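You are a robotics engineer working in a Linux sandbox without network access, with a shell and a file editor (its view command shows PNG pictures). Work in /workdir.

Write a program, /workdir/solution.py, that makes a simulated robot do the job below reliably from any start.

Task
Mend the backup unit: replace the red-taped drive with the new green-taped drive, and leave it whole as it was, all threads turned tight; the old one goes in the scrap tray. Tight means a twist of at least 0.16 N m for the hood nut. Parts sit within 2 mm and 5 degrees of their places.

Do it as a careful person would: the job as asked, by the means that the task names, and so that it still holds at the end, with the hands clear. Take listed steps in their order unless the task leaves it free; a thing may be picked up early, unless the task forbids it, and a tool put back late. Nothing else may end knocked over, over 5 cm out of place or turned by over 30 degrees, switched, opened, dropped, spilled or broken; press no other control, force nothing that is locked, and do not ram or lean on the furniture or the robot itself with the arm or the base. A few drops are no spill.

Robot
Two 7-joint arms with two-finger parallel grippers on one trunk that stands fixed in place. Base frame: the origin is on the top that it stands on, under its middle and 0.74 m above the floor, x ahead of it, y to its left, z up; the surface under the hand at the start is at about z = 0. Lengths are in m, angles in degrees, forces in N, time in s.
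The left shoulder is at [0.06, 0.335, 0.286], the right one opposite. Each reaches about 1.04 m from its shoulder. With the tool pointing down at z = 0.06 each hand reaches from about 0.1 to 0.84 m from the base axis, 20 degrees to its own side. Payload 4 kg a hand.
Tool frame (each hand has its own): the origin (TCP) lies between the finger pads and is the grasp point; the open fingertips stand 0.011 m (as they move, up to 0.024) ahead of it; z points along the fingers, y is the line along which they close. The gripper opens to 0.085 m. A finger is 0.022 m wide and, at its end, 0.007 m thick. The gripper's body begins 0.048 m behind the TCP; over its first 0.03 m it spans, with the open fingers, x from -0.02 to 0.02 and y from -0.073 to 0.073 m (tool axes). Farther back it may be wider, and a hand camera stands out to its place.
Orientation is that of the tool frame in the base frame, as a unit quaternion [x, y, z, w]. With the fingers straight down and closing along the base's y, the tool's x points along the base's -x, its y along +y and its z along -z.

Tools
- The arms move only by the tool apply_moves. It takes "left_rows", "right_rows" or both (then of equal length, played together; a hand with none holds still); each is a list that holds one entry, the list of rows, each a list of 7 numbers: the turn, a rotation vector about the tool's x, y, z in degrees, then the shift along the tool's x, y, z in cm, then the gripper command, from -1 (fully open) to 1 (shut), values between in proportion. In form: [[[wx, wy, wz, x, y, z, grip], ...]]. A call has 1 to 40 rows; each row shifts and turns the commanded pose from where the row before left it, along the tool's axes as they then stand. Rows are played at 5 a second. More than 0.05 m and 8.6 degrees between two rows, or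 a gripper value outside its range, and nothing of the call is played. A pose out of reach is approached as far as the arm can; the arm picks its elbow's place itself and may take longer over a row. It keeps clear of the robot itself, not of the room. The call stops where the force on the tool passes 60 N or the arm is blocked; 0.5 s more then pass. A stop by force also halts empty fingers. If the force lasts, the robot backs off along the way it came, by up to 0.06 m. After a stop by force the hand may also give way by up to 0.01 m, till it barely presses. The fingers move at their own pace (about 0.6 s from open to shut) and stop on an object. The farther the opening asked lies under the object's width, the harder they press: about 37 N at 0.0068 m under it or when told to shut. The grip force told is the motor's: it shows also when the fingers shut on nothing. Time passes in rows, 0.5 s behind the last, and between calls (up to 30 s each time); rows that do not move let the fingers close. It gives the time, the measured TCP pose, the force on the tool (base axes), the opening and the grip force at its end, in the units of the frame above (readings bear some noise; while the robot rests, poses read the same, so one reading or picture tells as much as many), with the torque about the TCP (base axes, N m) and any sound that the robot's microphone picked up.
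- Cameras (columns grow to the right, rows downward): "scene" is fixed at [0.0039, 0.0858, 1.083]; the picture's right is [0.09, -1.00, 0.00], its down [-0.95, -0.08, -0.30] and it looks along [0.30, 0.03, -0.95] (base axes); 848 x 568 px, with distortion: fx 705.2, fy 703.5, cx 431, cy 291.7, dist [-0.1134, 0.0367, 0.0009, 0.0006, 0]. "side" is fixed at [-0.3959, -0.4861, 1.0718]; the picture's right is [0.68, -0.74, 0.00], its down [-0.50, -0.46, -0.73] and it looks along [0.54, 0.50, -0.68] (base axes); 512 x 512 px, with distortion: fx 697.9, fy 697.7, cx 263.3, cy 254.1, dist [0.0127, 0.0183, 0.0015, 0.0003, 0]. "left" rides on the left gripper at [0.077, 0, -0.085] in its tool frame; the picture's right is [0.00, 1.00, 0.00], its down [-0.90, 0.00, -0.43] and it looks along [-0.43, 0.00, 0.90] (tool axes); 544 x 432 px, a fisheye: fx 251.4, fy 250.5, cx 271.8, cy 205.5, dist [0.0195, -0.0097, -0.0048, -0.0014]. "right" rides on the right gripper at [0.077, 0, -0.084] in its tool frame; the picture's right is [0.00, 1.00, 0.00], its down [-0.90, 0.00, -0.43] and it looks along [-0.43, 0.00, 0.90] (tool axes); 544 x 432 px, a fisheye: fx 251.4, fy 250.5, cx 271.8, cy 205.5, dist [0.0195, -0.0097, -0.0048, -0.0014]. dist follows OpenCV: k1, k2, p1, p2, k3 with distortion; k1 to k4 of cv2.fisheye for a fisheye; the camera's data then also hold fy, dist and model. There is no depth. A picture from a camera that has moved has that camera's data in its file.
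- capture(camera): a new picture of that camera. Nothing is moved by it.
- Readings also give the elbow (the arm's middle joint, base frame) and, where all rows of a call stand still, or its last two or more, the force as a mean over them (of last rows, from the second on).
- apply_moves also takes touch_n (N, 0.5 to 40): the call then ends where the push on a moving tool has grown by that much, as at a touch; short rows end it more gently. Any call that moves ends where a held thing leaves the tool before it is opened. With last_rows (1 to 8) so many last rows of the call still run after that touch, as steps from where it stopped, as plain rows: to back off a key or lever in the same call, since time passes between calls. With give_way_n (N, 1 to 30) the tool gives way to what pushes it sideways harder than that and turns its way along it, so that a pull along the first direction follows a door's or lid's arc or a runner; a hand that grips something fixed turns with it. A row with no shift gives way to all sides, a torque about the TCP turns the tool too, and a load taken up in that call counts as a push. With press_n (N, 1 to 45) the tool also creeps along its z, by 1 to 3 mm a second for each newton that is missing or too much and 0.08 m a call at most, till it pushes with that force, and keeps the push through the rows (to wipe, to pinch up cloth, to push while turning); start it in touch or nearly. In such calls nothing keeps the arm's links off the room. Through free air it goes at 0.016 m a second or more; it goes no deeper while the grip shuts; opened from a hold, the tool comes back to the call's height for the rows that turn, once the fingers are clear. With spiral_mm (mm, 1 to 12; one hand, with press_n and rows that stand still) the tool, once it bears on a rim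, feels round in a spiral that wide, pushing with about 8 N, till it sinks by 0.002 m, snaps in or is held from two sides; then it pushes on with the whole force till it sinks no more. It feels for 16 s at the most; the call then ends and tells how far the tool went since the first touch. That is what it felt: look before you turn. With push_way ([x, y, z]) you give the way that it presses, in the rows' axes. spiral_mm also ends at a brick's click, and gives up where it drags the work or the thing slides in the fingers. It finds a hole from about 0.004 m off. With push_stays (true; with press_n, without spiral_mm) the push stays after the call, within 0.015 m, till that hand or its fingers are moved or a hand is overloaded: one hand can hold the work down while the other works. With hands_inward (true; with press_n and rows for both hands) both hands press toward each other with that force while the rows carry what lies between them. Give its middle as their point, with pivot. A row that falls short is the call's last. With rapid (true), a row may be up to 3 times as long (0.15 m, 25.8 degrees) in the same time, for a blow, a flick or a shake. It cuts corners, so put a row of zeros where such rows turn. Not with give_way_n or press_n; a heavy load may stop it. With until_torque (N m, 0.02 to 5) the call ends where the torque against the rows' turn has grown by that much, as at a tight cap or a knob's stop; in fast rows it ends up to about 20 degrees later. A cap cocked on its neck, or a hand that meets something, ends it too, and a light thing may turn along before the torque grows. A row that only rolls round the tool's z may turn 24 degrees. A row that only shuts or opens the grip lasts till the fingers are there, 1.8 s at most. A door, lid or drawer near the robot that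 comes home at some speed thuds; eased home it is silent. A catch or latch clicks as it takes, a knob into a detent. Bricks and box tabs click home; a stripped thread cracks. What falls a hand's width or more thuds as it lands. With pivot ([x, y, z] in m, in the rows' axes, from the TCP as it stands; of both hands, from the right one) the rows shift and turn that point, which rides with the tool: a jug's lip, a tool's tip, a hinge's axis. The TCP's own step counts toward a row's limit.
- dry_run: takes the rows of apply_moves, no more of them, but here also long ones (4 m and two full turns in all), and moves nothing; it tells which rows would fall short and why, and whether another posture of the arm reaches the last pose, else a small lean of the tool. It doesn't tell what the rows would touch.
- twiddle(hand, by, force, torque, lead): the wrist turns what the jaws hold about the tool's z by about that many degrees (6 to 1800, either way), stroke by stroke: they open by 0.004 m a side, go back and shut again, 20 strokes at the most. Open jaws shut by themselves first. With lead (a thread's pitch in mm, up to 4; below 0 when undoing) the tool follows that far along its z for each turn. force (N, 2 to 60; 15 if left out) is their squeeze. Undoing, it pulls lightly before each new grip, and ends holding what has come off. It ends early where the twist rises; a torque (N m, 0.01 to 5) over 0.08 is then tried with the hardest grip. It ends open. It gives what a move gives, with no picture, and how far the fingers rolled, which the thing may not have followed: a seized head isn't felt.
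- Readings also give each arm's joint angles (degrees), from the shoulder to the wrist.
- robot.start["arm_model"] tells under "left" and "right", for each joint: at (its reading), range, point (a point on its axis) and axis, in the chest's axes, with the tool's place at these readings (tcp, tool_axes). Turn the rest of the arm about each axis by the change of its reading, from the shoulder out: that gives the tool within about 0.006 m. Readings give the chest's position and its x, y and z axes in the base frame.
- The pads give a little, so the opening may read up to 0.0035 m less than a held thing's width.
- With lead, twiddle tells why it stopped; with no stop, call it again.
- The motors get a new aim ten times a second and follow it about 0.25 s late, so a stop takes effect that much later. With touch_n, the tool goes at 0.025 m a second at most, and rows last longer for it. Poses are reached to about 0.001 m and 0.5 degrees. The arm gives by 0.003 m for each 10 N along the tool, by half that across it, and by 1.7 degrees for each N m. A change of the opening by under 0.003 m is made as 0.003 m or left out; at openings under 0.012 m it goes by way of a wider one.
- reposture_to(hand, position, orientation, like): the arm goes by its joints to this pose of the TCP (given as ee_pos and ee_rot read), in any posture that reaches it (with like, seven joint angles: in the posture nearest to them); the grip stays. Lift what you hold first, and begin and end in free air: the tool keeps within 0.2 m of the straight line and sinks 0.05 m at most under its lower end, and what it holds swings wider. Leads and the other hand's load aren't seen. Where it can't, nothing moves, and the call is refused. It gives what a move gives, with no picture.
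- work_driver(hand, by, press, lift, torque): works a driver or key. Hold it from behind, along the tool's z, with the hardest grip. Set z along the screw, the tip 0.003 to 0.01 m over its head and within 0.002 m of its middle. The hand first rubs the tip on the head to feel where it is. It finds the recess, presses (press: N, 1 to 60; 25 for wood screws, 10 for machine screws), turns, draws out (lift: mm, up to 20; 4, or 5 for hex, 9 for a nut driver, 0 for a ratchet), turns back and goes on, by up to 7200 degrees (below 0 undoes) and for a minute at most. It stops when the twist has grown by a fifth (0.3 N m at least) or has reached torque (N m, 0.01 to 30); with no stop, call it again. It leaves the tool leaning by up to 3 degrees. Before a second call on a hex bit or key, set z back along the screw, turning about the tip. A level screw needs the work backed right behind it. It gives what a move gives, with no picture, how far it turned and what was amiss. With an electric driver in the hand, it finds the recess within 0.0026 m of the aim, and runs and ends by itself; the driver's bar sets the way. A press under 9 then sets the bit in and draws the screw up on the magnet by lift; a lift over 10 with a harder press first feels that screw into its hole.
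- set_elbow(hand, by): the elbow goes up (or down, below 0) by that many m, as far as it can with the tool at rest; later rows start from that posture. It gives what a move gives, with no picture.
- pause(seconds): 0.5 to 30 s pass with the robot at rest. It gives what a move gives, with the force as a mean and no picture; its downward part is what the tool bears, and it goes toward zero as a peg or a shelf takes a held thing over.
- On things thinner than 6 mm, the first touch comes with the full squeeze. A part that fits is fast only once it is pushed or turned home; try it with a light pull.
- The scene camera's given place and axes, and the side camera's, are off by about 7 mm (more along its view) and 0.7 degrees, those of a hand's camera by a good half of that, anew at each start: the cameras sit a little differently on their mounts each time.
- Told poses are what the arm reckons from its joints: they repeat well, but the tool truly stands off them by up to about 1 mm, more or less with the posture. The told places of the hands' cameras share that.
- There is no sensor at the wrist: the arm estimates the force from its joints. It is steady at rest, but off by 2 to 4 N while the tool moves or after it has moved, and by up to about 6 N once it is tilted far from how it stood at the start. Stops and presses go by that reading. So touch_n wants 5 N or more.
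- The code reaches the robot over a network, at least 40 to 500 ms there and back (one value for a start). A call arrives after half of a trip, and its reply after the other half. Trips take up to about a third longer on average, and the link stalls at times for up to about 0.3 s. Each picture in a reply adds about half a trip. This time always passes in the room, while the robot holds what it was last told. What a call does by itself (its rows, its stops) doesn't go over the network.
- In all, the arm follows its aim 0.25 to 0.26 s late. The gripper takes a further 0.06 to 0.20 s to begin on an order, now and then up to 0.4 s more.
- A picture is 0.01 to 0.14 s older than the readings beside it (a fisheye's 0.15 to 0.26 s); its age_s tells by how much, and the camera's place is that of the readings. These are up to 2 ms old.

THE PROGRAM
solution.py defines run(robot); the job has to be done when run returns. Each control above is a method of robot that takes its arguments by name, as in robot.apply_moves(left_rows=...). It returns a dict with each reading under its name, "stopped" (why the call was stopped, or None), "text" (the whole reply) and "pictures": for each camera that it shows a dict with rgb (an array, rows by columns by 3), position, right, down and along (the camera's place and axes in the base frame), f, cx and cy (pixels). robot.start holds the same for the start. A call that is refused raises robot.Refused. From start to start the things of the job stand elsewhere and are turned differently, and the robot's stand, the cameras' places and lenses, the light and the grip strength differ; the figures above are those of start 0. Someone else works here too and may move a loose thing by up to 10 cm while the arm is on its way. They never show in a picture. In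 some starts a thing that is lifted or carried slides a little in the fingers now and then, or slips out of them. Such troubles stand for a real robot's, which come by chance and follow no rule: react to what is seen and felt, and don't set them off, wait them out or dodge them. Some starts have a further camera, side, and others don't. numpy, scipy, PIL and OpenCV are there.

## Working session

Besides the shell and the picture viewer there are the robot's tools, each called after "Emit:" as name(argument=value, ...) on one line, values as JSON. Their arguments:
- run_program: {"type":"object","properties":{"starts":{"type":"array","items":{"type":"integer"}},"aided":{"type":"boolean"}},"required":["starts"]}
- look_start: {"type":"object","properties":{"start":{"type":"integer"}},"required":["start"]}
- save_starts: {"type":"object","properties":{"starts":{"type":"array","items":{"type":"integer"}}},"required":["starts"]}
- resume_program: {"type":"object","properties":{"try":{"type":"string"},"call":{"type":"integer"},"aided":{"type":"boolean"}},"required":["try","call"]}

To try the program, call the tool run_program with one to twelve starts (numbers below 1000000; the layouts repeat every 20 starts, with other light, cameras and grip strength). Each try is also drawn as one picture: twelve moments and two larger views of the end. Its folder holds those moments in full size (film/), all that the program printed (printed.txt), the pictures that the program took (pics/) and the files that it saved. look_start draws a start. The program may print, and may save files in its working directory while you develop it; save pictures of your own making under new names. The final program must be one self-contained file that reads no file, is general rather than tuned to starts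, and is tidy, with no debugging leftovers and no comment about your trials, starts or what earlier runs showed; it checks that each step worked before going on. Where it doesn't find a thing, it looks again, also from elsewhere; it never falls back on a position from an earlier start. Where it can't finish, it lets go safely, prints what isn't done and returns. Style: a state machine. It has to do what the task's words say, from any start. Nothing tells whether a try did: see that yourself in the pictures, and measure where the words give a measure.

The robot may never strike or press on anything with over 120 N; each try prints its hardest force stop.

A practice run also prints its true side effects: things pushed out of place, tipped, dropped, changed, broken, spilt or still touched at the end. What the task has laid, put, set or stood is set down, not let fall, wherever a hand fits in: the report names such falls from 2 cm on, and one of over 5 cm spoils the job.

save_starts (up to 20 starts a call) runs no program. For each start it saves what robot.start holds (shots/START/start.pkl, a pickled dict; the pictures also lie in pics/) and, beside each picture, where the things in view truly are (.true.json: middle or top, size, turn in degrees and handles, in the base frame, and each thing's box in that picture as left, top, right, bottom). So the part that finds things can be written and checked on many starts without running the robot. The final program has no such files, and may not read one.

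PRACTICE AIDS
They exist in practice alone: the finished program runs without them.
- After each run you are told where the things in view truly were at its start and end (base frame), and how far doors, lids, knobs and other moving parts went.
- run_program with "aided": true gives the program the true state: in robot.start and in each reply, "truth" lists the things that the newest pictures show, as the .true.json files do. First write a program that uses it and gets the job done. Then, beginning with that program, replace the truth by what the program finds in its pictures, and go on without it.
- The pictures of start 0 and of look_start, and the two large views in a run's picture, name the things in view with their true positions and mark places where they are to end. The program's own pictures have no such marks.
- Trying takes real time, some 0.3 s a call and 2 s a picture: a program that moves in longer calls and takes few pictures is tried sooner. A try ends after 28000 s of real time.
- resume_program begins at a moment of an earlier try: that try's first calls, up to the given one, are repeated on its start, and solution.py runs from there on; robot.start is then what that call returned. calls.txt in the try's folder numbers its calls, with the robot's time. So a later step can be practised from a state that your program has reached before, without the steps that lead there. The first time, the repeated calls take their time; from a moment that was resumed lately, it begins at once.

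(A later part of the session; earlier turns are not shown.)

```bash
cd /workdir && cat src/a_geometry.py src/d_arm.py
```

```text
"""Mend the backup unit: swap the red-taped drive for the green-taped one.

One arm does the work, guided by its hand camera. Every part is a small model of
painted faces and boxes: the faces are fitted to pictures to get the part's pose,
the boxes keep grasps and paths clear. A state machine takes the unit apart and
puts it together; each state looks first, so it can be entered again after a mishap.

Poses are 4 x 4 matrices in metres. A part's frame has its origin under the middle
of its foot, z up, and y along the line on which the fingers close on it.
"""
import itertools
from contextlib import suppress
from enum import Enum, auto

import cv2
import numpy as np
from scipy.optimize import least_squares
from scipy.spatial.transform import Rotation

MM = 0.001
UP = np.array([0.0, 0.0, 1.0])

BOARD_TOP = 8 * MM
STUD_X = 66 * MM
STUD_TOP = 145 * MM
BAY_FLOOR = 20 * MM
BAR_SEAT = 120 * MM
HOOD_SEAT = 86 * MM
NUT_SEAT = 133 * MM
NUT_HEIGHT = 16 * MM
DRIVE_LENGTH = 100 * MM
TRAY_FLOOR = 4 * MM


class Mishap(Exception):
    """A step did not work, so its state has to look again and try anew."""


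class OutOfReach(Mishap):
    """The arm stopped short of a pose that it cannot take."""


# ---------------------------------------------------------------- poses and boxes

def shift(x=0.0, y=0.0, z=0.0):
    pose = np.eye(4)
    pose[:3, 3] = x, y, z
    return pose


def turn(axis, degrees):
    pose = np.eye(4)
    pose[:3, :3] = Rotation.from_euler(axis, degrees, degrees=True).as_matrix()
    return pose


def upright(x, y, z, degrees):
    return shift(x, y, z) @ turn('z', degrees)


def raised(pose, by):
    return shift(z=by) @ pose


def nudges(steps):
    """Poses from rows of (shift, rotation vector in radians)."""
    steps = np.asarray(steps, float)
    poses = np.zeros(steps.shape[:-1] + (4, 4))
    poses[..., :3, :3] = Rotation.from_rotvec(steps[..., 3:]).as_matrix()
    poses[..., :3, 3] = steps[..., :3]
    poses[..., 3, 3] = 1.0
    return poses


def step_of(pose):
    return np.r_[pose[:3, 3], Rotation.from_matrix(pose[:3, :3]).as_rotvec()]


def spread(x, y, z, about_x, about_y, about_z):
    """How far a pose may be off, from millimetres and degrees; x is toward the camera's side, z up."""
    return np.r_[np.array([x, y, z]) * MM, np.radians([about_x, about_y, about_z])] + 1e-6


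def inverse(pose):
    return np.linalg.inv(pose)


def rotated(pose, vectors):
    return vectors @ np.swapaxes(pose[..., :3, :3], -1, -2)


def placed(pose, points):
    return rotated(pose, points) + pose[..., None, :3, 3]


def normalised(vectors):
    return vectors / (np.linalg.norm(vectors, axis=-1, keepdims=True) + 1e-12)


def heading(pose):
    return np.degrees(np.arctan2(pose[1, 0], pose[0, 0]))


def facing(tool):
    """The heading of the camera side of a tool that points down or at a slant."""
    return np.degrees(np.arctan2(tool[0, 1], -tool[1, 1]))


def lean(pose):
    """Degrees between a frame's z and straight up."""
    return np.degrees(np.arccos(np.clip(pose[2, 2], -1, 1)))


def wrapped(degrees, middle=0.0):
    return (degrees - middle + 180) % 360 - 180 + middle


def apart(a, b):
    """Level distance between two poses."""
    return np.linalg.norm(a[:2, 3] - b[:2, 3])


FINGERS_DOWN = turn('x', 180)


class Boxes:
    """A set of oriented boxes."""

    def __init__(self, frames, halves):
        self.frames = np.reshape(frames, (-1, 4, 4))
        self.halves = np.reshape(halves, (-1, 3))

    @classmethod
    def of(cls, *spans):
        """Boxes from (x0, x1, y0, y1, z0, z1) in millimetres."""
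        spans = np.reshape(spans, (-1, 3, 2)) * MM
        return cls([shift(*middle) for middle in spans.mean(2)], np.abs(np.diff(spans)) / 2)

    def __add__(self, other):
        return Boxes(np.r_[self.frames, other.frames], np.r_[self.halves, other.halves])

    def at(self, pose):
        return Boxes(pose @ self.frames, self.halves)

    def corners(self):
        signs = np.array(list(itertools.product((-1, 1), repeat=3)))
        return placed(self.frames, signs * self.halves[:, None]).reshape(-1, 3)

    def bottom(self):
        return self.corners()[:, 2].min()

    def covers(self, points):
        """Whether each point lies over or under one of the boxes, which have to stand upright."""
        local = placed(np.linalg.inv(self.frames), points)
        return (np.abs(local[..., :2]) < self.halves[:, None, :2]).all(-1).any(0)

    def gap(self, other):
        """A lower bound of the distance to another set; below zero where they overlap."""
        if not len(other.halves):
            return np.inf
        mine, theirs = np.broadcast_arrays(np.swapaxes(self.frames[:, None, :3, :3], -1, -2),
                                           np.swapaxes(other.frames[None, :, :3, :3], -1, -2))
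        across = np.cross(mine[:, :, :, None], theirs[:, :, None]).reshape(*mine.shape[:2], 9, 3)
        axes = np.concatenate([mine, theirs, normalised(across)], axis=2)
        between = self.frames[:, None, :3, 3] - other.frames[None, :, :3, 3]
        gaps = np.abs(axes @ between[..., None])
        gaps -= np.abs(axes @ np.swapaxes(mine, -1, -2)) @ self.halves[:, None, :, None]
        gaps -= np.abs(axes @ np.swapaxes(theirs, -1, -2)) @ other.halves[None, :, :, None]
        gaps[np.linalg.norm(axes, axis=-1) < 0.5] = -np.inf
        return gaps.max(axis=(2, 3)).min()

    def depth(self, origin, rays):
        """Distance along each ray to the first box that it meets."""
        nearest = np.full(rays.shape[:-1], np.inf, np.float32)
        for frame, half in zip(self.frames, self.halves):
            start = (origin - frame[:3, 3]) @ frame[:3, :3]
            slope = rays @ frame[:3, :3] + 1e-9
            a, b = (-half - start) / slope, (half - start) / slope
            enter, leave = np.minimum(a, b).max(-1), np.maximum(a, b).min(-1)
            nearest = np.where((enter < leave) & (enter > 0), np.minimum(nearest, enter), nearest)
        return nearest


NOTHING = Boxes([], [])


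def fingertip(opening):
    """How far the fingertips stand ahead of the TCP."""
    return np.interp(opening / MM, [22, 40, 70, 85], [23.8, 22.3, 16, 11]) * MM


def hand_boxes(opening):
    """Body, wrist, camera, connector, fingers and linkage in the tool frame."""
    side, tip = opening / MM / 2, fingertip(opening) / MM
    knuckles = min(side + 42, 73)
    spans = [(-20, 20, -knuckles - 3, knuckles + 3, -78, -48), (-19, 19, -knuckles, knuckles, -48, -34),
             (-38, 38, -60, 60, -140, -78), (-47, 47, -47, 47, -330, -140),
             (40, 100, -22, 22, -120, -72), (-58, -38, -15, 15, -140, -82)]
    for sign in (-1, 1):
        spans += [(-11, 11, sign * side, sign * (side + 7.5), tip - 38, tip),
                  (-12, 12, sign * side, sign * (side + 16), tip - 46, tip - 19),
                  (-19, 19, sign * (side - 8), sign * (side + 31), -50, tip - 44)]
    return Boxes.of(*spans)




# ---------------------------------------------------------------- the arm

FULL_OPENING = 85 * MM
SHOULDERS = {'right': np.array([0.06, -0.335, 0.286]), 'left': np.array([0.06, 0.335, 0.286])}
WRIST = np.array([[0.0, 0.0, -0.31]])
NEAREST, FARTHEST = 0.26, 0.71  # of the wrist from the shoulder
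STEEP = 118  # degrees from straight up
FAST, STEADY, GENTLE = 40 * MM, 5 * MM, 2.5 * MM  # per row
APPROACH = 45 * MM
TOUCH = 7.0  # N


def from_shoulder(tool, side='right'):
    return placed(tool, WRIST)[0] - SHOULDERS[side]


def stretch(tool):
    return np.linalg.norm(from_shoulder(tool))


def bearing(tool, side='right'):
    x, y, _ = from_shoulder(tool, side)
    return np.degrees(np.arctan2(y, x))


def in_reach(tool, spare=0.0):
    """A quick test of whether the right arm can take a pose, clear of the left arm's column."""
    return (lean(tool) > STEEP and NEAREST + spare < stretch(tool) < FARTHEST - spare
            and abs(wrapped(facing(tool) - bearing(tool))) < 145
            and np.linalg.norm(from_shoulder(tool, 'left')[:2]) > 0.17 + 2 * spare)


def within_reach(tool, spare=10 * MM):
    """The pose, moved level toward or away from the shoulder as far as that takes."""
    way = from_shoulder(tool)
    span = np.clip(stretch(tool), NEAREST + spare, FARTHEST - spare)
    level = np.sqrt(max(span ** 2 - way[2] ** 2, 0.01))
    return shift(*way[:2] * (level / np.linalg.norm(way[:2]) - 1)) @ tool


def column(foot, height):
    """Poses from one straight up to a height, drawn in where the arm could not follow."""
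    rise = max(height - foot[2, 3], 0.0)
    return [within_reach(raised(foot, by), -5 * MM) for by in np.linspace(0, rise, int(rise / FAST) + 2)[1:]]


class Arm:
    """One arm with its gripper and camera, moved by poses instead of rows."""

    def __init__(self, robot, side):
        self.robot, self.side = robot, side
        self.read(robot.start)
        self.aim, self.asked_opening = self.pose, FULL_OPENING
        self.told_mount = inverse(self.pose) @ told_camera(robot.start['pictures'][side])
        self.mount = self.told_mount

    def read(self, reply):
        self.reply = reply
        self.pose = shift(*reply[f'{self.side}_ee_pos'])
        self.pose[:3, :3] = Rotation.from_quat(reply[f'{self.side}_ee_rot']).as_matrix()
        self.opening = reply[f'{self.side}_grip_width']
        self.joints = reply[f'{self.side}_joint angles']

    def order(self, control, **arguments):
        """Use a control that moves the arm by itself. Gives the reason why it stopped."""
        self.read(control(hand=self.side, **arguments))
        self.aim = self.pose
        return self.reply['stopped'] or ''

    def unwind(self, tool):
        """Go to a pose in free air in the plain posture, elbow up, whatever the joints are now."""
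        sign, way = 1 if self.side == 'right' else -1, bearing(tool, self.side)
        self.order(self.robot.reposture_to, position=tool[:3, 3].tolist(),
                   orientation=Rotation.from_matrix(tool[:3, :3]).as_quat().tolist(),
                   like=[sign * way, 20, 0, 80, 0, 80, sign * wrapped(facing(tool) - way)])

    def path(self, targets, stride):
        """Poses through the targets, a row apart, turning the way that the wrist has room for."""
        last, roll = self.aim, self.joints[-1]
        for target in targets:
            swing = wrapped(facing(target) - facing(last))
            roll += swing - wrapped(bearing(target, self.side) - bearing(last, self.side))
            if abs(roll) > 190 and abs(swing) > 10:
                swing, roll = swing - np.copysign(360, roll), roll - np.copysign(360, roll)
            tilt = step_of(inverse(last) @ turn('z', -swing) @ target) * [0, 0, 0, 1, 1, 1]
            way = target[:3, 3] - last[:3, 3]
            angle = abs(swing) + np.degrees(np.linalg.norm(tilt))
            count = int(max(np.linalg.norm(way) / stride, angle / (8 * max(stride / FAST, 1)))) + 1
            for share in np.arange(1, count + 1) / count:
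                pose = turn('z', share * swing) @ last @ nudges(share * tilt)
                pose[:3, 3] = last[:3, 3] + share * way
                yield pose
            last = target

    def rows(self, targets, stride):
        poses = [self.aim, *self.path(targets, stride)]
        steps = [step_of(inverse(before) @ after) for before, after in zip(poses, poses[1:])]
        grip = 1 - 2 * self.asked_opening / FULL_OPENING
        return [np.r_[np.degrees(step[3:]), 100 * step[:3], grip].tolist() for step in steps]

    def play(self, rows, **options):
        """Gives the reason if the rows were stopped."""
        for first in range(0, len(rows), 40):
            self.read(self.robot.apply_moves(**{f'{self.side}_rows': [rows[first:first + 40]]}, **options))
            stopped, short = self.reply['stopped'] or '', 'out of reach' in self.reply['text']
            if stopped or short:
                break
        if stopped or short or options:
            self.aim = self.pose
        if 'left the tool' in stopped:
            raise Mishap('the part slipped out of the fingers')
        if short:
            raise OutOfReach('the arm does not reach there')
        return stopped

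    def go(self, *targets, stride=FAST):
        """Move through free air. After contact the commanded pose is not known, so a second try may follow."""
        for way in (targets, targets[-1:]):
            if self.play(self.rows(way, stride)):
                raise Mishap('the arm was stopped on its way')
            miss = step_of(inverse(targets[-1]) @ self.pose)
            if np.linalg.norm(miss[:3]) < 5 * MM and np.linalg.norm(miss[3:]) < np.radians(3):
                self.aim = targets[-1] @ nudges(0.4 * miss)
                return
            self.aim = self.pose
        raise Mishap('the arm did not get there')

    def settle(self, target):
        """Move to a pose and take out what the joints' friction leaves."""
        self.go(target, stride=2 * STEADY)
        for _ in range(3):
            miss = step_of(inverse(target) @ self.pose)
            if np.linalg.norm(miss[:2]) < 0.35 * MM and np.linalg.norm(miss[3:]) < np.radians(0.35):
                break
            self.go(target)

    def feel(self, target, stride=GENTLE, force=TOUCH):
        """Move until the tool touches something. Tells whether it did."""
        return bool(self.play(self.rows([target], stride), touch_n=force))

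    def press(self, force, rows, **options):
        self.play(self.rows([self.aim] * rows, FAST), press_n=force, **options)

    def open_to(self, opening):
        self.asked_opening = opening
        self.play(self.rows([self.aim], FAST))

    def can_reach(self, tool):
        """Whether the arm could come down on a pose from above. Nothing moves."""
        way = [column(pose, 0.2)[-1] for pose in (self.aim, tool)] + [tool @ shift(z=-APPROACH), tool]
        reply = self.robot.dry_run(**{f'{self.side}_rows': [self.rows(way, 4 * FAST)]})
        return 'every row is in reach' in reply['text']

    def heard(self, sound):
        return any(line.startswith('heard') and sound in line for line in self.reply['text'].splitlines())

    def look(self):
        picture = self.robot.capture(camera=self.side)['pictures'][self.side]
        carrier = told_camera(picture) @ inverse(self.told_mount)
        carrier[:3, 3] = self.pose[:3, 3]
        return View(picture, carrier, self.mount)
```

```bash
cd /workdir && cat src/e_bench.py
```

```text
# ---------------------------------------------------------------- finding and handling the parts

CLEARANCE = 18 * MM
AMPLE, SNUG = 10 * MM, 0.3 * MM  # room round the hand
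SHOVE = 15 * MM
SURVEY_HEIGHT = 0.30
RESTING = spread(4, 4, 0.4, 0.3, 0.3, 4)
KNOWN = spread(1, 1, 2, 0.5, 0.5, 1)
ANYHOW = spread(6, 6, 6, 12, 12, 12)
JUST_GRIPPED = spread(2, 0.3, 0.6, 0.3, 1, 0.4)
CARRIED = spread(0.4, 0.2, 4, 0.3, 1.5, 0.3)
SWUNG = spread(3, 0.3, 4, 0.5, 12, 0.5)
LEANS = [turn(axis, angle) for axis in 'xy' for angle in (-35, 35)]
GOOD_FIT = 0.55


class Part:
    """A loose thing: where it was last seen, where it belongs, and where it is to wait."""

    def __init__(self, name, model, grips=()):
        self.name, self.model, self.grips = name, model, grips
        self.pose = self.seat = self.spot = None
        self.lost = False

    def middle(self):
        return self.model.middle_at(self.pose)

    def offset(self, pose):
        """Level distance, height and tilt from a pose."""
        way = self.middle() - self.model.middle_at(pose)
        tilt = min(lean(inverse(pose) @ self.pose @ twin) for twin in self.model.twins)
        return np.hypot(*way[:2]), way[2], tilt

    def tilt(self):
        return self.offset(np.eye(4))[2]


class Hold:
    """A grip on a part with the camera on one side, and the tool pose that takes it."""

    def __init__(self, part, pose, grip, side=0):
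        self.part, self.grip, self.cost = part, grip, 0.0
        self.in_hand = inverse(grip.tool @ turn('z', side))
        self.tool = self.tool_for(pose)

    def tool_for(self, goal):
        return goal @ inverse(self.in_hand)

    def fills(self, opening):
        """Whether the shut fingers are as far apart as the part is wide; a nut may lie either way in them."""
        return -(10 if self.part.model.is_round else 4.5) * MM < opening - self.grip.width < 4.5 * MM

    def suits(self, goal):
        """Whether the hand would point down enough, with its fingers side by side, at this goal."""
        tool = self.tool_for(goal)
        return lean(tool) > STEEP and abs(tool[2, 1]) < 0.1

    def room(self, tool, obstacles):
        """The least gap to the obstacles while the hand comes and shuts, or opens and goes."""
        open_hand = hand_boxes(self.grip.opening)
        swept = open_hand + open_hand.at(shift(z=-APPROACH / 2)) + hand_boxes(self.grip.width + 3 * MM)
        return swept.at(tool).gap(obstacles)


class Bench:
    """What is known of the work place, and the skills of looking, taking and laying down."""

    def __init__(self, arm):
        self.arm = arm
        self.unit = self.board = self.holder = self.hold = None
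        self.fence = self.shunned = NOTHING
        self.bumps = []
        self.nuts = [Part(f'{which} hood nut', NUT, NUT_GRIPS) for which in ('right', 'left')]
        self.hood, self.bar = Part('hood', HOOD, HOOD_GRIPS), Part('retaining bar', BAR, BAR_GRIPS)
        self.old_drive = Part('red-taped drive', OLD_DRIVE, DRIVE_GRIPS)
        self.new_drive = Part('green-taped drive', NEW_DRIVE, DRIVE_GRIPS)
        self.tray = Part('scrap tray', TRAY)
        self.parts = [self.tray, self.hood, self.bar, self.old_drive, self.new_drive, *self.nuts]

    # ---- what is in the way

    def others(self, part):
        held = self.hold and self.hold.part
        return [other for other in self.parts if other.pose is not None and other not in (part, held)]

    def solids(self, but=None):
        boxes = NOTHING if self.unit is None else CASE.at(self.unit)
        if self.holder is not None:
            boxes += HOLDER.at(self.holder)
        return sum((part.model.boxes.at(part.pose) for part in self.others(but)), boxes)

    def obstacles(self, but=None):
        return self.solids(but) + (NOTHING if self.unit is None else DRIVE_ROW.at(self.unit))

    def hand(self):
        """The hand with what it holds, in the tool frame."""
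        if self.hold:
            return hand_boxes(self.hold.grip.width) + self.hold.part.model.boxes.at(self.hold.in_hand)
        return hand_boxes(self.arm.asked_opening) + hand_boxes(self.arm.opening)

    def clear_above(self, tool):
        """The pose, raised until the hand and its load are clear of everything."""
        hand, obstacles = self.hand(), self.obstacles()
        while hand.at(tool).gap(obstacles) < CLEARANCE or hand.at(tool).bottom() < BOARD_TOP + CLEARANCE:
            tool = raised(tool, 4 * MM)
        return tool

    def travel(self, target):
        """Go up, across at the lowest height that is clear, and down to the target."""
        hand, obstacles, start = self.hand(), self.obstacles() + self.fence, self.arm.aim
        for height in np.arange(max(start[2, 3], target[2, 3]), 0.45, 10 * MM):
            up, down = column(start, height), column(target, height)[::-1]
            across = [pose for pose in self.arm.path([up[-1], down[0]], 12 * MM) if pose[2, 3] > height - 1e-6]
            if all(stretch(pose) > NEAREST - 6 * MM and hand.at(pose).gap(obstacles) > CLEARANCE - 3 * MM
                   and hand.at(pose).bottom() > BOARD_TOP + CLEARANCE - 3 * MM for pose in across):
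                break
        self.arm.go(*up, up[-1], down[0], *down, target, target)

    # ---- looking

    def look(self, subject=None):
        """A picture in which all that may hide the subject is masked."""
        view = self.arm.look()
        hand = hand_boxes(self.arm.opening) if self.hold and self.hold.part is subject else self.hand()
        view.mask(self.solids(subject) + hand.at(view.carrier))
        self.notice_changes(view, subject)
        return view

    def look_at(self, point, subject=None, swing=0, height=None, back=30 * MM):
        """Take a picture of a point from above, with the camera swung round from its usual side."""
        if not self.hold:
            self.arm.asked_opening = FULL_OPENING
        height = height or max(point[2] + 75 * MM, 0.12)
        tool = upright(point[0], point[1], height, 90 + swing) @ FINGERS_DOWN @ shift(x=-back)
        if subject is not None and subject.lost:
            tool = raised(tool, max(0.0, 0.16 - height))
        tool, hand = within_reach(tool), self.hand()
        while hand.at(tool).gap(self.fence) < CLEARANCE:
            tool = shift(*5 * MM * self.board.inward(tool[:3, 3])) @ tool
        with suppress(OutOfReach):
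            self.travel(within_reach(self.clear_above(tool)))
        return self.look(subject)

    def notice_changes(self, view, subject):
        """Mark as lost the things in whose place the bare board shows."""
        for part in self.others(subject):
            if np.linalg.norm(part.middle() - view.origin) < 0.32 and not self.on_unit(part):
                seen, bare = view.bare(placed(part.pose, part.model.points[part.model.weights > 0]))
                if seen.mean() > 0.2 and bare.sum() > 0.75 * seen.sum():
                    part.lost = True

    def on_unit(self, part):
        return CASE.at(self.unit).covers(part.middle()[None])[0]

    def top_of(self, part, pose):
        return np.r_[part.model.middle_at(pose)[:2], part.model.boxes.at(pose).corners()[:, 2].max()]

    def find(self, part, width=RESTING):
        """Measure a part from two sides where it should be; if it is not there, search for it."""
        if part.pose is not None and not part.lost:
            views = [self.look_at(self.top_of(part, part.pose), part, back=back) for back in (0.095, 0.005)]
            ways_up = (np.eye(4), flipped(NUT_HEIGHT)) if part.model.is_round else (np.eye(4),)
            pose, quality = max((refine(part.model, part.pose @ way, views, width) for way in ways_up), key=quality_of)
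            if quality > GOOD_FIT + 0.2 * part.model.is_round:
                part.pose = pose
                return
        self.search(part)

    def still_there(self, part):
        """Look once more from where the hand is; in doubt, find the part anew and come back."""
        planned, ready, opening = part.pose, self.arm.aim, self.arm.asked_opening
        if refine(part.model, planned, [self.look(part)], KNOWN)[1] < 0.45:
            self.find(part)
            if part.offset(planned)[0] > 3 * MM:
                return False
            self.arm.asked_opening = opening
            self.travel(ready)
        return True

    def lookouts(self, hint):
        """Places to look down on, with the camera's swing: the hint, then all over and around the board."""
        low, high = self.board.low, self.board.high
        grid = [(x, y, BOARD_TOP) for x in np.linspace(low[0], high[0], 5) for y in np.linspace(low[1], high[1], 3)]
        points = sorted(placed(self.unit, np.array(grid)), key=lambda point: np.linalg.norm(point - hint))
        return [(hint, 0), (hint, -110), *zip(points, itertools.cycle((0, -70, 50)))]

    def search(self, part, hint=None):
        if hint is None:
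            hint = self.unit[:3, 3] if part.pose is None else part.middle()
        part.lost, views, tried = True, [], []
        for point, swing in self.lookouts(hint):
            views.append(self.look_at(point, part, swing, SURVEY_HEIGHT))
            found = self.candidates(part, views[-1:], views[-3:])
            for pose, quality in found:
                middle = part.model.middle_at(pose)
                if (quality > max(0.3, found[0][1] - 0.15)
                        and all(np.linalg.norm(middle - other) > 15 * MM for other in tried)):
                    tried.append(middle)
                    if self.examine(part, pose):
                        return
        raise Mishap(f'the {part.name} is not to be found')

    def ground(self, point):
        """The height of the table, the board or the tray's floor under a point."""
        level = 0.0 if self.board.overhang(point[None])[0] else BOARD_TOP
        in_tray = self.tray.pose is not None and TRAY.boxes.at(self.tray.pose).covers(point[None])[0]
        return self.tray.pose[2, 3] + TRAY_FLOOR if in_tray else level

    def ledges(self, part):
        """The higher levels on which a part may lie, each with the boxes whose extent it has."""
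        ledges = [(level, CASE.at(self.unit)) for level in (BAY_FLOOR, HOOD_SEAT, BAR_SEAT)]
        if self.hood in self.others(part):
            ledges.append((self.hood.pose[2, 3] + NUT_SEAT - HOOD_SEAT, HOOD.boxes.at(self.hood.pose)))
        return ledges

    def at_rest(self, part, pose):
        """The pose nearest to this one in which a part rests flat on something."""
        middle = part.model.middle_at(pose)
        levels = [BOARD_TOP if part is self.tray else self.ground(middle)]
        levels += [level for level, boxes in self.ledges(part) if boxes.covers(middle[None])[0]]
        return settled(part.model, pose, levels)

    def plausible(self, part, pose):
        """Whether the part would lie on something, and is not its like taken for it."""
        boxes, middle = part.model.boxes.at(pose), part.model.middle_at(pose)
        in_case = middle[2] < HOOD_SEAT and CASE_BODY.at(self.unit).covers(middle[None])[0]
        over_ground = boxes.gap(self.board.boxes)
        return (over_ground > -6 * MM and min(over_ground, boxes.gap(self.obstacles(part))) < 10 * MM
                and not (in_case and lean(pose) > 20)
                and all(boxes.gap(other.model.boxes.at(other.pose)) > -5 * MM
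                        for other in self.others(part) if other.grips is part.grips))

    def propped(self, part, pose):
        """Whether a part could lean in this pose, on another thing or over the board's edge."""
        boxes = part.model.boxes.at(pose)
        return boxes.gap(self.obstacles(part)) < 5 * MM or self.board.overhang(boxes.corners()).any()

    def guesses(self, part, views, stances, near):
        """Rough poses of a part in these stances, on the board or on a ledge."""
        model = part.model
        poses = guesses(model, views, BOARD_TOP, stances)
        for level, boxes in self.ledges(part):
            higher = guesses(model, views, level, stances)
            poses = np.r_[poses, higher[boxes.covers(model.middle_at(higher))]]
        middles = model.middle_at(poses)
        keep = self.board.surrounds(middles)
        for other in self.others(part):
            if other.grips is part.grips:
                keep &= np.linalg.norm(middles - other.middle(), axis=1) > 18 * MM
        if near is not None:
            keep &= np.linalg.norm(middles - model.middle_at(near), axis=1) < 40 * MM
        return poses[keep]

    def candidates(self, part, sources, views, near=None):
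        """Poses of a part that the pictures suggest, with their quality, the best first."""
        model = part.model
        starts = [] if near is None else [near]
        leaning = [tilt @ rest for tilt in LEANS for rest in (np.eye(4), *model.sides)]
        for stances in (*([rest] for rest in model.rests), leaning):
            starts += best_apart(model, self.guesses(part, sources, stances, near), views, 3 if near is None else 2)
        found = []
        for start in starts:
            free, quality = refine(model, start, views, ANYHOW)
            fits = [refine(model, self.at_rest(part, pose), views, RESTING) for pose in (start, free)]
            if self.propped(part, free):
                if near is not None and 0.25 < quality < 0.7:
                    free, quality = refine_tilt(model, free, views, ANYHOW)
                fits.append((free, quality - 0.1))
            found += [fit for fit in fits if self.plausible(part, fit[0])]
        return sorted(found, key=quality_of, reverse=True)

    def examine(self, part, pose):
        """Look at a candidate closely from three sides, and take it for the part if it fits well."""
        top = self.top_of(part, pose)
        views = [self.look_at(top, part, swing, top[2] + 0.1, back) for swing, back in ((-90, 0), (0, 0.09), (0, 0.01))]
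        found = self.candidates(part, views, views, near=pose)
        if found and found[0][1] > GOOD_FIT:
            part.pose, part.lost = found[0][0], False
        return not part.lost

    def gauge(self, width):
        """Measure how the held part lies in the hand. Gives its pose."""
        part = self.hold.part
        view = self.look(part)
        pose, quality = refine(part.model, view.carrier @ self.hold.in_hand, [view], width)
        if quality > 0.4:
            self.hold.in_hand = inverse(view.carrier) @ pose
        part.pose = view.carrier @ self.hold.in_hand
        return part.pose

    # ---- planning

    def spots(self, part, near, rests=(np.eye(4),)):
        """Poses on bare board in which a part is clear of the rest, the nearest first."""
        taken = self.obstacles(part) + self.shunned
        for other in self.parts:
            if other is not part and other.spot is not None:
                taken += other.model.boxes.at(other.spot)
        options = []
        for rest, angle in itertools.product(rests, range(-180, 180, 90 if lean(rests[0]) < 45 else 45)):
            pose = part.model.resting(rest, heading(self.unit) + angle, 0.0)
            outline = self.board.places[:, None] + part.model.boxes.at(pose).corners()
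            for place in self.board.places[self.board.room_at(outline).min(1) > 13 * MM]:
                options.append((np.linalg.norm(place[:2] - near[:2]) + abs(angle) * 0.3 * MM, place, pose))
        for _, place, pose in sorted(options, key=lambda option: option[0]):
            if part.model.boxes.at(shift(*place) @ pose).gap(taken) > CLEARANCE:
                yield shift(*place) @ pose

    def holds(self, part, pose, top_only=False, room=SNUG):
        """The ways in which the hand can take a part that lies in a pose, the easiest first."""
        obstacles, holds = self.obstacles(part), []
        for (rank, grip), twin, side in itertools.product(enumerate(part.grips), part.model.twins, (0, 180)):
            hold = Hold(part, pose @ twin, grip, side)
            if (top_only and not grip.from_top) or not in_reach(hold.tool) or abs(hold.tool[2, 1]) > 0.6:
                continue
            gap = hold.room(hold.tool, obstacles)
            if gap > room and hold.room(hold.tool, self.board.boxes) > SNUG - MM:
                outside = self.board.overhang(hand_boxes(grip.opening).at(hold.tool).corners()).max()
                hold.cost = (0.05 * rank + abs(wrapped(facing(hold.tool) - 90)) / 180 + 5 * abs(hold.tool[2, 1])
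                             + 8 * max(outside - 0.04, 0) - 120 * min(gap, 8 * MM)
                             + sum(np.allclose(hold.tool, bump, atol=0.1) for bump in self.bumps))
                holds.append(hold)
        return sorted(holds, key=lambda hold: hold.cost)

    def moves(self, part, holds, goals, room):
        """Pairs of a hold and a goal that leave the hand room, goal by goal and the easiest hold first."""
        obstacles = self.obstacles(part) + (self.fence if room > SNUG else NOTHING)
        for goal in goals if holds else ():
            for hold in sorted(holds, key=lambda one: one.cost + abs(wrapped(facing(one.tool_for(goal)) - 90)) / 90):
                tool = hold.tool_for(goal)
                if (hold.suits(goal) and in_reach(tool) and in_reach(raised(tool, 50 * MM))
                        and hold.room(tool, obstacles) > room and hold.room(tool, self.board.boxes) > -MM
                        and (hold.grip.from_top or lean(goal) > 45 or self.holds(part, goal, True, 3 * MM))):
                    yield hold, goal

    def plan(self, part, goals, room, stances=(np.eye(4),), top_only=False):
        """The first hold and goal that the arm can serve, or None. The goals have one of the stances."""
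        holds = [self.hold] if self.hold else self.holds(part, part.pose, top_only)
        holds = [hold for hold in holds if any(hold.suits(stance) for stance in stances)][:24]
        for hold, goal in itertools.islice(self.moves(part, holds, goals, room), 40):
            if (self.hold or self.arm.can_reach(hold.tool)) and self.arm.can_reach(hold.tool_for(goal)):
                return hold, goal
        return None

    def can_stand_up(self, part, pose):
        """Whether a part that lay in this pose could be taken so that the hand can set it upright."""
        return any(lean(hold.tool_for(np.eye(4))) > 125 and in_reach(hold.tool, 20 * MM) and hold.cost < 0.5
                   for hold in self.holds(part, pose, room=5 * MM))

    def plan_move(self, part):
        """A hold and a goal to stand a part on bare board, or else to lay it where that can be done next."""
        near = part.middle() if part.spot is None else part.spot[:3, 3]
        plan = self.plan(part, self.spots(part, near), AMPLE) or self.plan(part, self.spots(part, near), 2 * MM)
        if not plan and part.tilt() > 45:
            lying = self.spots(part, self.board.roomiest(), part.model.sides)
            plan = self.plan(part, (spot for spot in lying if self.can_stand_up(part, spot)), 2 * MM, part.model.sides)
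        return plan or (self.plan_as_it_lies(part) if part.model.is_round and not self.hold else None)

    def plan_as_it_lies(self, nut):
        """A hold and a goal to bring a nut into the open. The grips for an upright one do for any."""
        pose, nut.pose = nut.pose, shift(*nut.middle()[:2], NUT.boxes.at(nut.pose).bottom())
        spots = (spot for spot in self.spots(nut, self.board.roomiest()) if apart(spot, pose) > CLEARANCE)
        plan, nut.pose = self.plan(nut, spots, AMPLE), pose
        return plan

    def plan_clearing(self, part):
        """A hold and a goal for a waiting part that keeps the hand from this one."""
        for other in (*self.nuts, self.bar, self.hood):
            if other in self.others(part) and not self.on_unit(other):
                pose, other.pose = other.pose, None
                wanted, other.pose = self.plan_move(part), pose
                if wanted:
                    kept = part.model.boxes.at(part.pose) + part.model.boxes.at(wanted[1])
                    spots = self.spots(other, other.middle())
                    plan = self.plan(other, (spot for spot in spots if other.model.boxes.at(spot).gap(kept) > APPROACH),
                                     2 * MM)
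                    if plan:
                        return plan
        return None

    def way_out(self, part, way):
        """How far a part has to slide along a level way for the hand to get round it; 0 if that is no use."""
        obstacles, beyond = self.obstacles(part), self.board.overhang(part.middle()[None])[0]
        better = self.can_stand_up if self.holds(part, part.pose) else self.holds
        least = min(part.model.boxes.at(part.pose).gap(obstacles), 0.0) - 3 * MM
        for length in SHOVE * np.arange(1, 11):
            pose = shift(*length * way) @ part.pose
            if (part.model.boxes.at(pose).gap(obstacles) < least
                    or self.board.overhang(part.model.middle_at(pose)[None])[0] > beyond + 5 * MM):
                break
            if better(part, pose):
                return length
        return 0.0

    def pushers(self, part, way, length):
        """Pairs of tool poses between which the shut fingers shove a part along a level way."""
        corners, hand = part.model.boxes.at(part.pose).corners(), hand_boxes(0.0)
        obstacles = self.obstacles(part) + self.board.boxes
        behind = part.middle() + way * (((corners - part.middle()) @ way).min() - CLEARANCE)
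        for height, slant, swing in itertools.product(np.arange(corners[:, 2].min(), corners[:, 2].max(), 4 * MM)[1:],
                                                      (0, -25, 25), (0, 90, -90, 180)):
            first = (upright(*behind[:2], height, np.degrees(np.arctan2(way[1], way[0])) + swing)
                     @ turn('y', slant) @ FINGERS_DOWN @ shift(z=-fingertip(0.0)))
            tools = [shift(*share * (CLEARANCE + length) * way) @ first for share in (0, 0.5, 1)]
            if all(in_reach(tool) and hand.at(tool).gap(obstacles) > MM for tool in tools):
                yield tools[0], tools[-1]

    def plan_push(self, part):
        """The shove that brings a part into the open soonest, or else one that may at least shake it loose."""
        axes = (self.unit if part.model.is_round else part.pose)[:3, :3].T
        ways = [sign * normalised(axis * [1, 1, 0]) for axis in axes if abs(axis[2]) < 0.8 for sign in SIDES]
        room = [part.model.boxes.at(shift(*SHOVE * way) @ part.pose).gap(self.obstacles(part)) for way in ways]
        lengths = [self.way_out(part, way) for way in ways]
        for index in np.argsort([length or 1 - gap for length, gap in zip(lengths, room)]):
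            for length in (min(lengths[index] + SHOVE, 4 * SHOVE), SHOVE):
                for first, last in itertools.islice(self.pushers(part, ways[index], length), 6):
                    if self.arm.can_reach(first) and self.arm.can_reach(last):
                        return first, last
        raise Mishap(f'there is no way to move the {part.name}')

    # ---- handling

    def hover(self, hold):
        self.arm.asked_opening = hold.grip.opening
        self.travel(hold.tool @ shift(z=-APPROACH))

    def approach(self, hold):
        """From where they hover, bring the open fingers round a part."""
        if self.arm.feel(hold.tool, STEADY) and np.linalg.norm(self.arm.pose[:3, 3] - hold.tool[:3, 3]) > 3 * MM:
            self.bumps.append(hold.tool)
            raise Mishap(f'the fingers met something on their way to the {hold.part.name}')
        self.arm.settle(hold.tool)

    def check_grip(self, hold):
        if not hold.fills(self.arm.opening):
            raise Mishap(f'the fingers do not hold the {hold.part.name}')
        self.hold = hold

    def take(self, hold):
        self.hover(hold)
        if not self.still_there(hold.part):
            raise Mishap(f'the {hold.part.name} has been moved')
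        self.approach(hold)
        self.arm.open_to(0.0)
        if not hold.fills(self.arm.opening):
            self.arm.open_to(hold.grip.opening)
        self.check_grip(hold)
        self.gauge(JUST_GRIPPED)

    def lift(self):
        """Draw the held part straight up, slowly at first, until it is clear."""
        self.arm.go(raised(self.arm.aim, 14 * MM), stride=STEADY)
        self.check_grip(self.hold)

    def release(self, opening=None):
        part, opening = self.hold.part, opening or self.hold.grip.opening
        part.pose, self.hold = self.arm.pose @ self.hold.in_hand, None
        self.arm.open_to(opening)

    def withdraw(self):
        with suppress(OutOfReach):
            self.arm.go(self.arm.aim @ shift(z=-APPROACH), stride=3 * STEADY)

    def touch_down(self, tool):
        """Lower the held part until it stands, which should be with the tool at this pose."""
        part = self.hold.part
        if self.arm.feel(raised(tool, 10 * MM), STEADY):
            self.shunned += part.model.boxes.at(tool @ self.hold.in_hand)
            raise Mishap(f'something is in the way of the {part.name}')
        if not self.arm.feel(raised(tool, -10 * MM)):
            raise Mishap(f'the {part.name} did not come to rest')

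    def set_down(self, goal):
        """Carry the held part to a resting pose, lower it until it touches, and let go."""
        hold = self.hold
        self.travel(raised(hold.tool_for(goal), 30 * MM))
        self.check_grip(hold)
        self.gauge(CARRIED if hold.grip.from_top else SWUNG)
        self.touch_down(hold.tool_for(goal))
        self.release()
        hold.part.pose = shift(*hold.part.middle()[:2] - hold.part.model.middle_at(goal)[:2]) @ goal
        self.withdraw()

    def move_to_board(self, part):
        """Stand a part on bare board, or take the next step toward that."""
        plan = self.plan_move(part)
        if self.hold and not plan:
            raise Mishap(f'there is no room to set the {part.name} down')
        plan = plan or self.plan_clearing(part)
        if plan:
            hold, goal = plan
            if not self.hold:
                self.take(hold)
            self.lift()
            self.set_down(goal)
            self.find(hold.part)
        else:
            self.push(part)

    def push(self, part):
        first, last = self.plan_push(part)
        self.arm.asked_opening = 0.0
        self.travel(first @ shift(z=-APPROACH))
        if not self.arm.feel(first, STEADY):
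            self.arm.feel(last, STEADY, force=2 * TOUCH)
        self.withdraw()
        self.search(part, part.middle() + last[:3, 3] - first[:3, 3])

    def fetch(self, part, goals, top_only):
        """Take a part so that it can go to one of the goals, setting it right first if need be."""
        self.find(part)
        for _ in range(4):
            plan = self.plan(part, goals, SNUG, top_only=top_only)
            if plan:
                self.take(plan[0])
                self.lift()
                return plan[1]
            self.move_to_board(part)
        raise Mishap(f'the {part.name} cannot be taken the right way')

    def fit(self, part, entry, home):
        """Put a part on its seat; it meets its guides at entry above that, and is in below home."""
        self.fetch(part, [part.seat], top_only=True)
        for _ in range(3):
            self.travel(self.clear_above(self.hold.tool_for(part.seat)))
            self.check_grip(self.hold)
            self.gauge(CARRIED)
            tool = self.hold.tool_for(part.seat)
            if not self.arm.feel(raised(tool, entry + 4 * MM), STEADY):
                self.arm.settle(raised(tool, entry + 3 * MM))
            if self.sink(tool, home):
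                self.release()
                return
        raise Mishap(f'the {part.name} does not go in')

    def sink(self, tool, home):
        """Lower the held part, feeling round if it stands on an edge. Tells whether it got home."""
        for last_chance in (False, True):
            lowest = raised(self.arm.aim, tool[2, 3] - 5 * MM - self.arm.aim[2, 3])
            self.arm.feel(lowest, STEADY if self.arm.aim[2, 3] > tool[2, 3] + 30 * MM else GENTLE)
            if self.gauge(CARRIED)[2, 3] - self.hold.part.seat[2, 3] < home:
                return True
            if not last_chance:
                self.arm.press(10, rows=5, spiral_mm=4)
        return False
```

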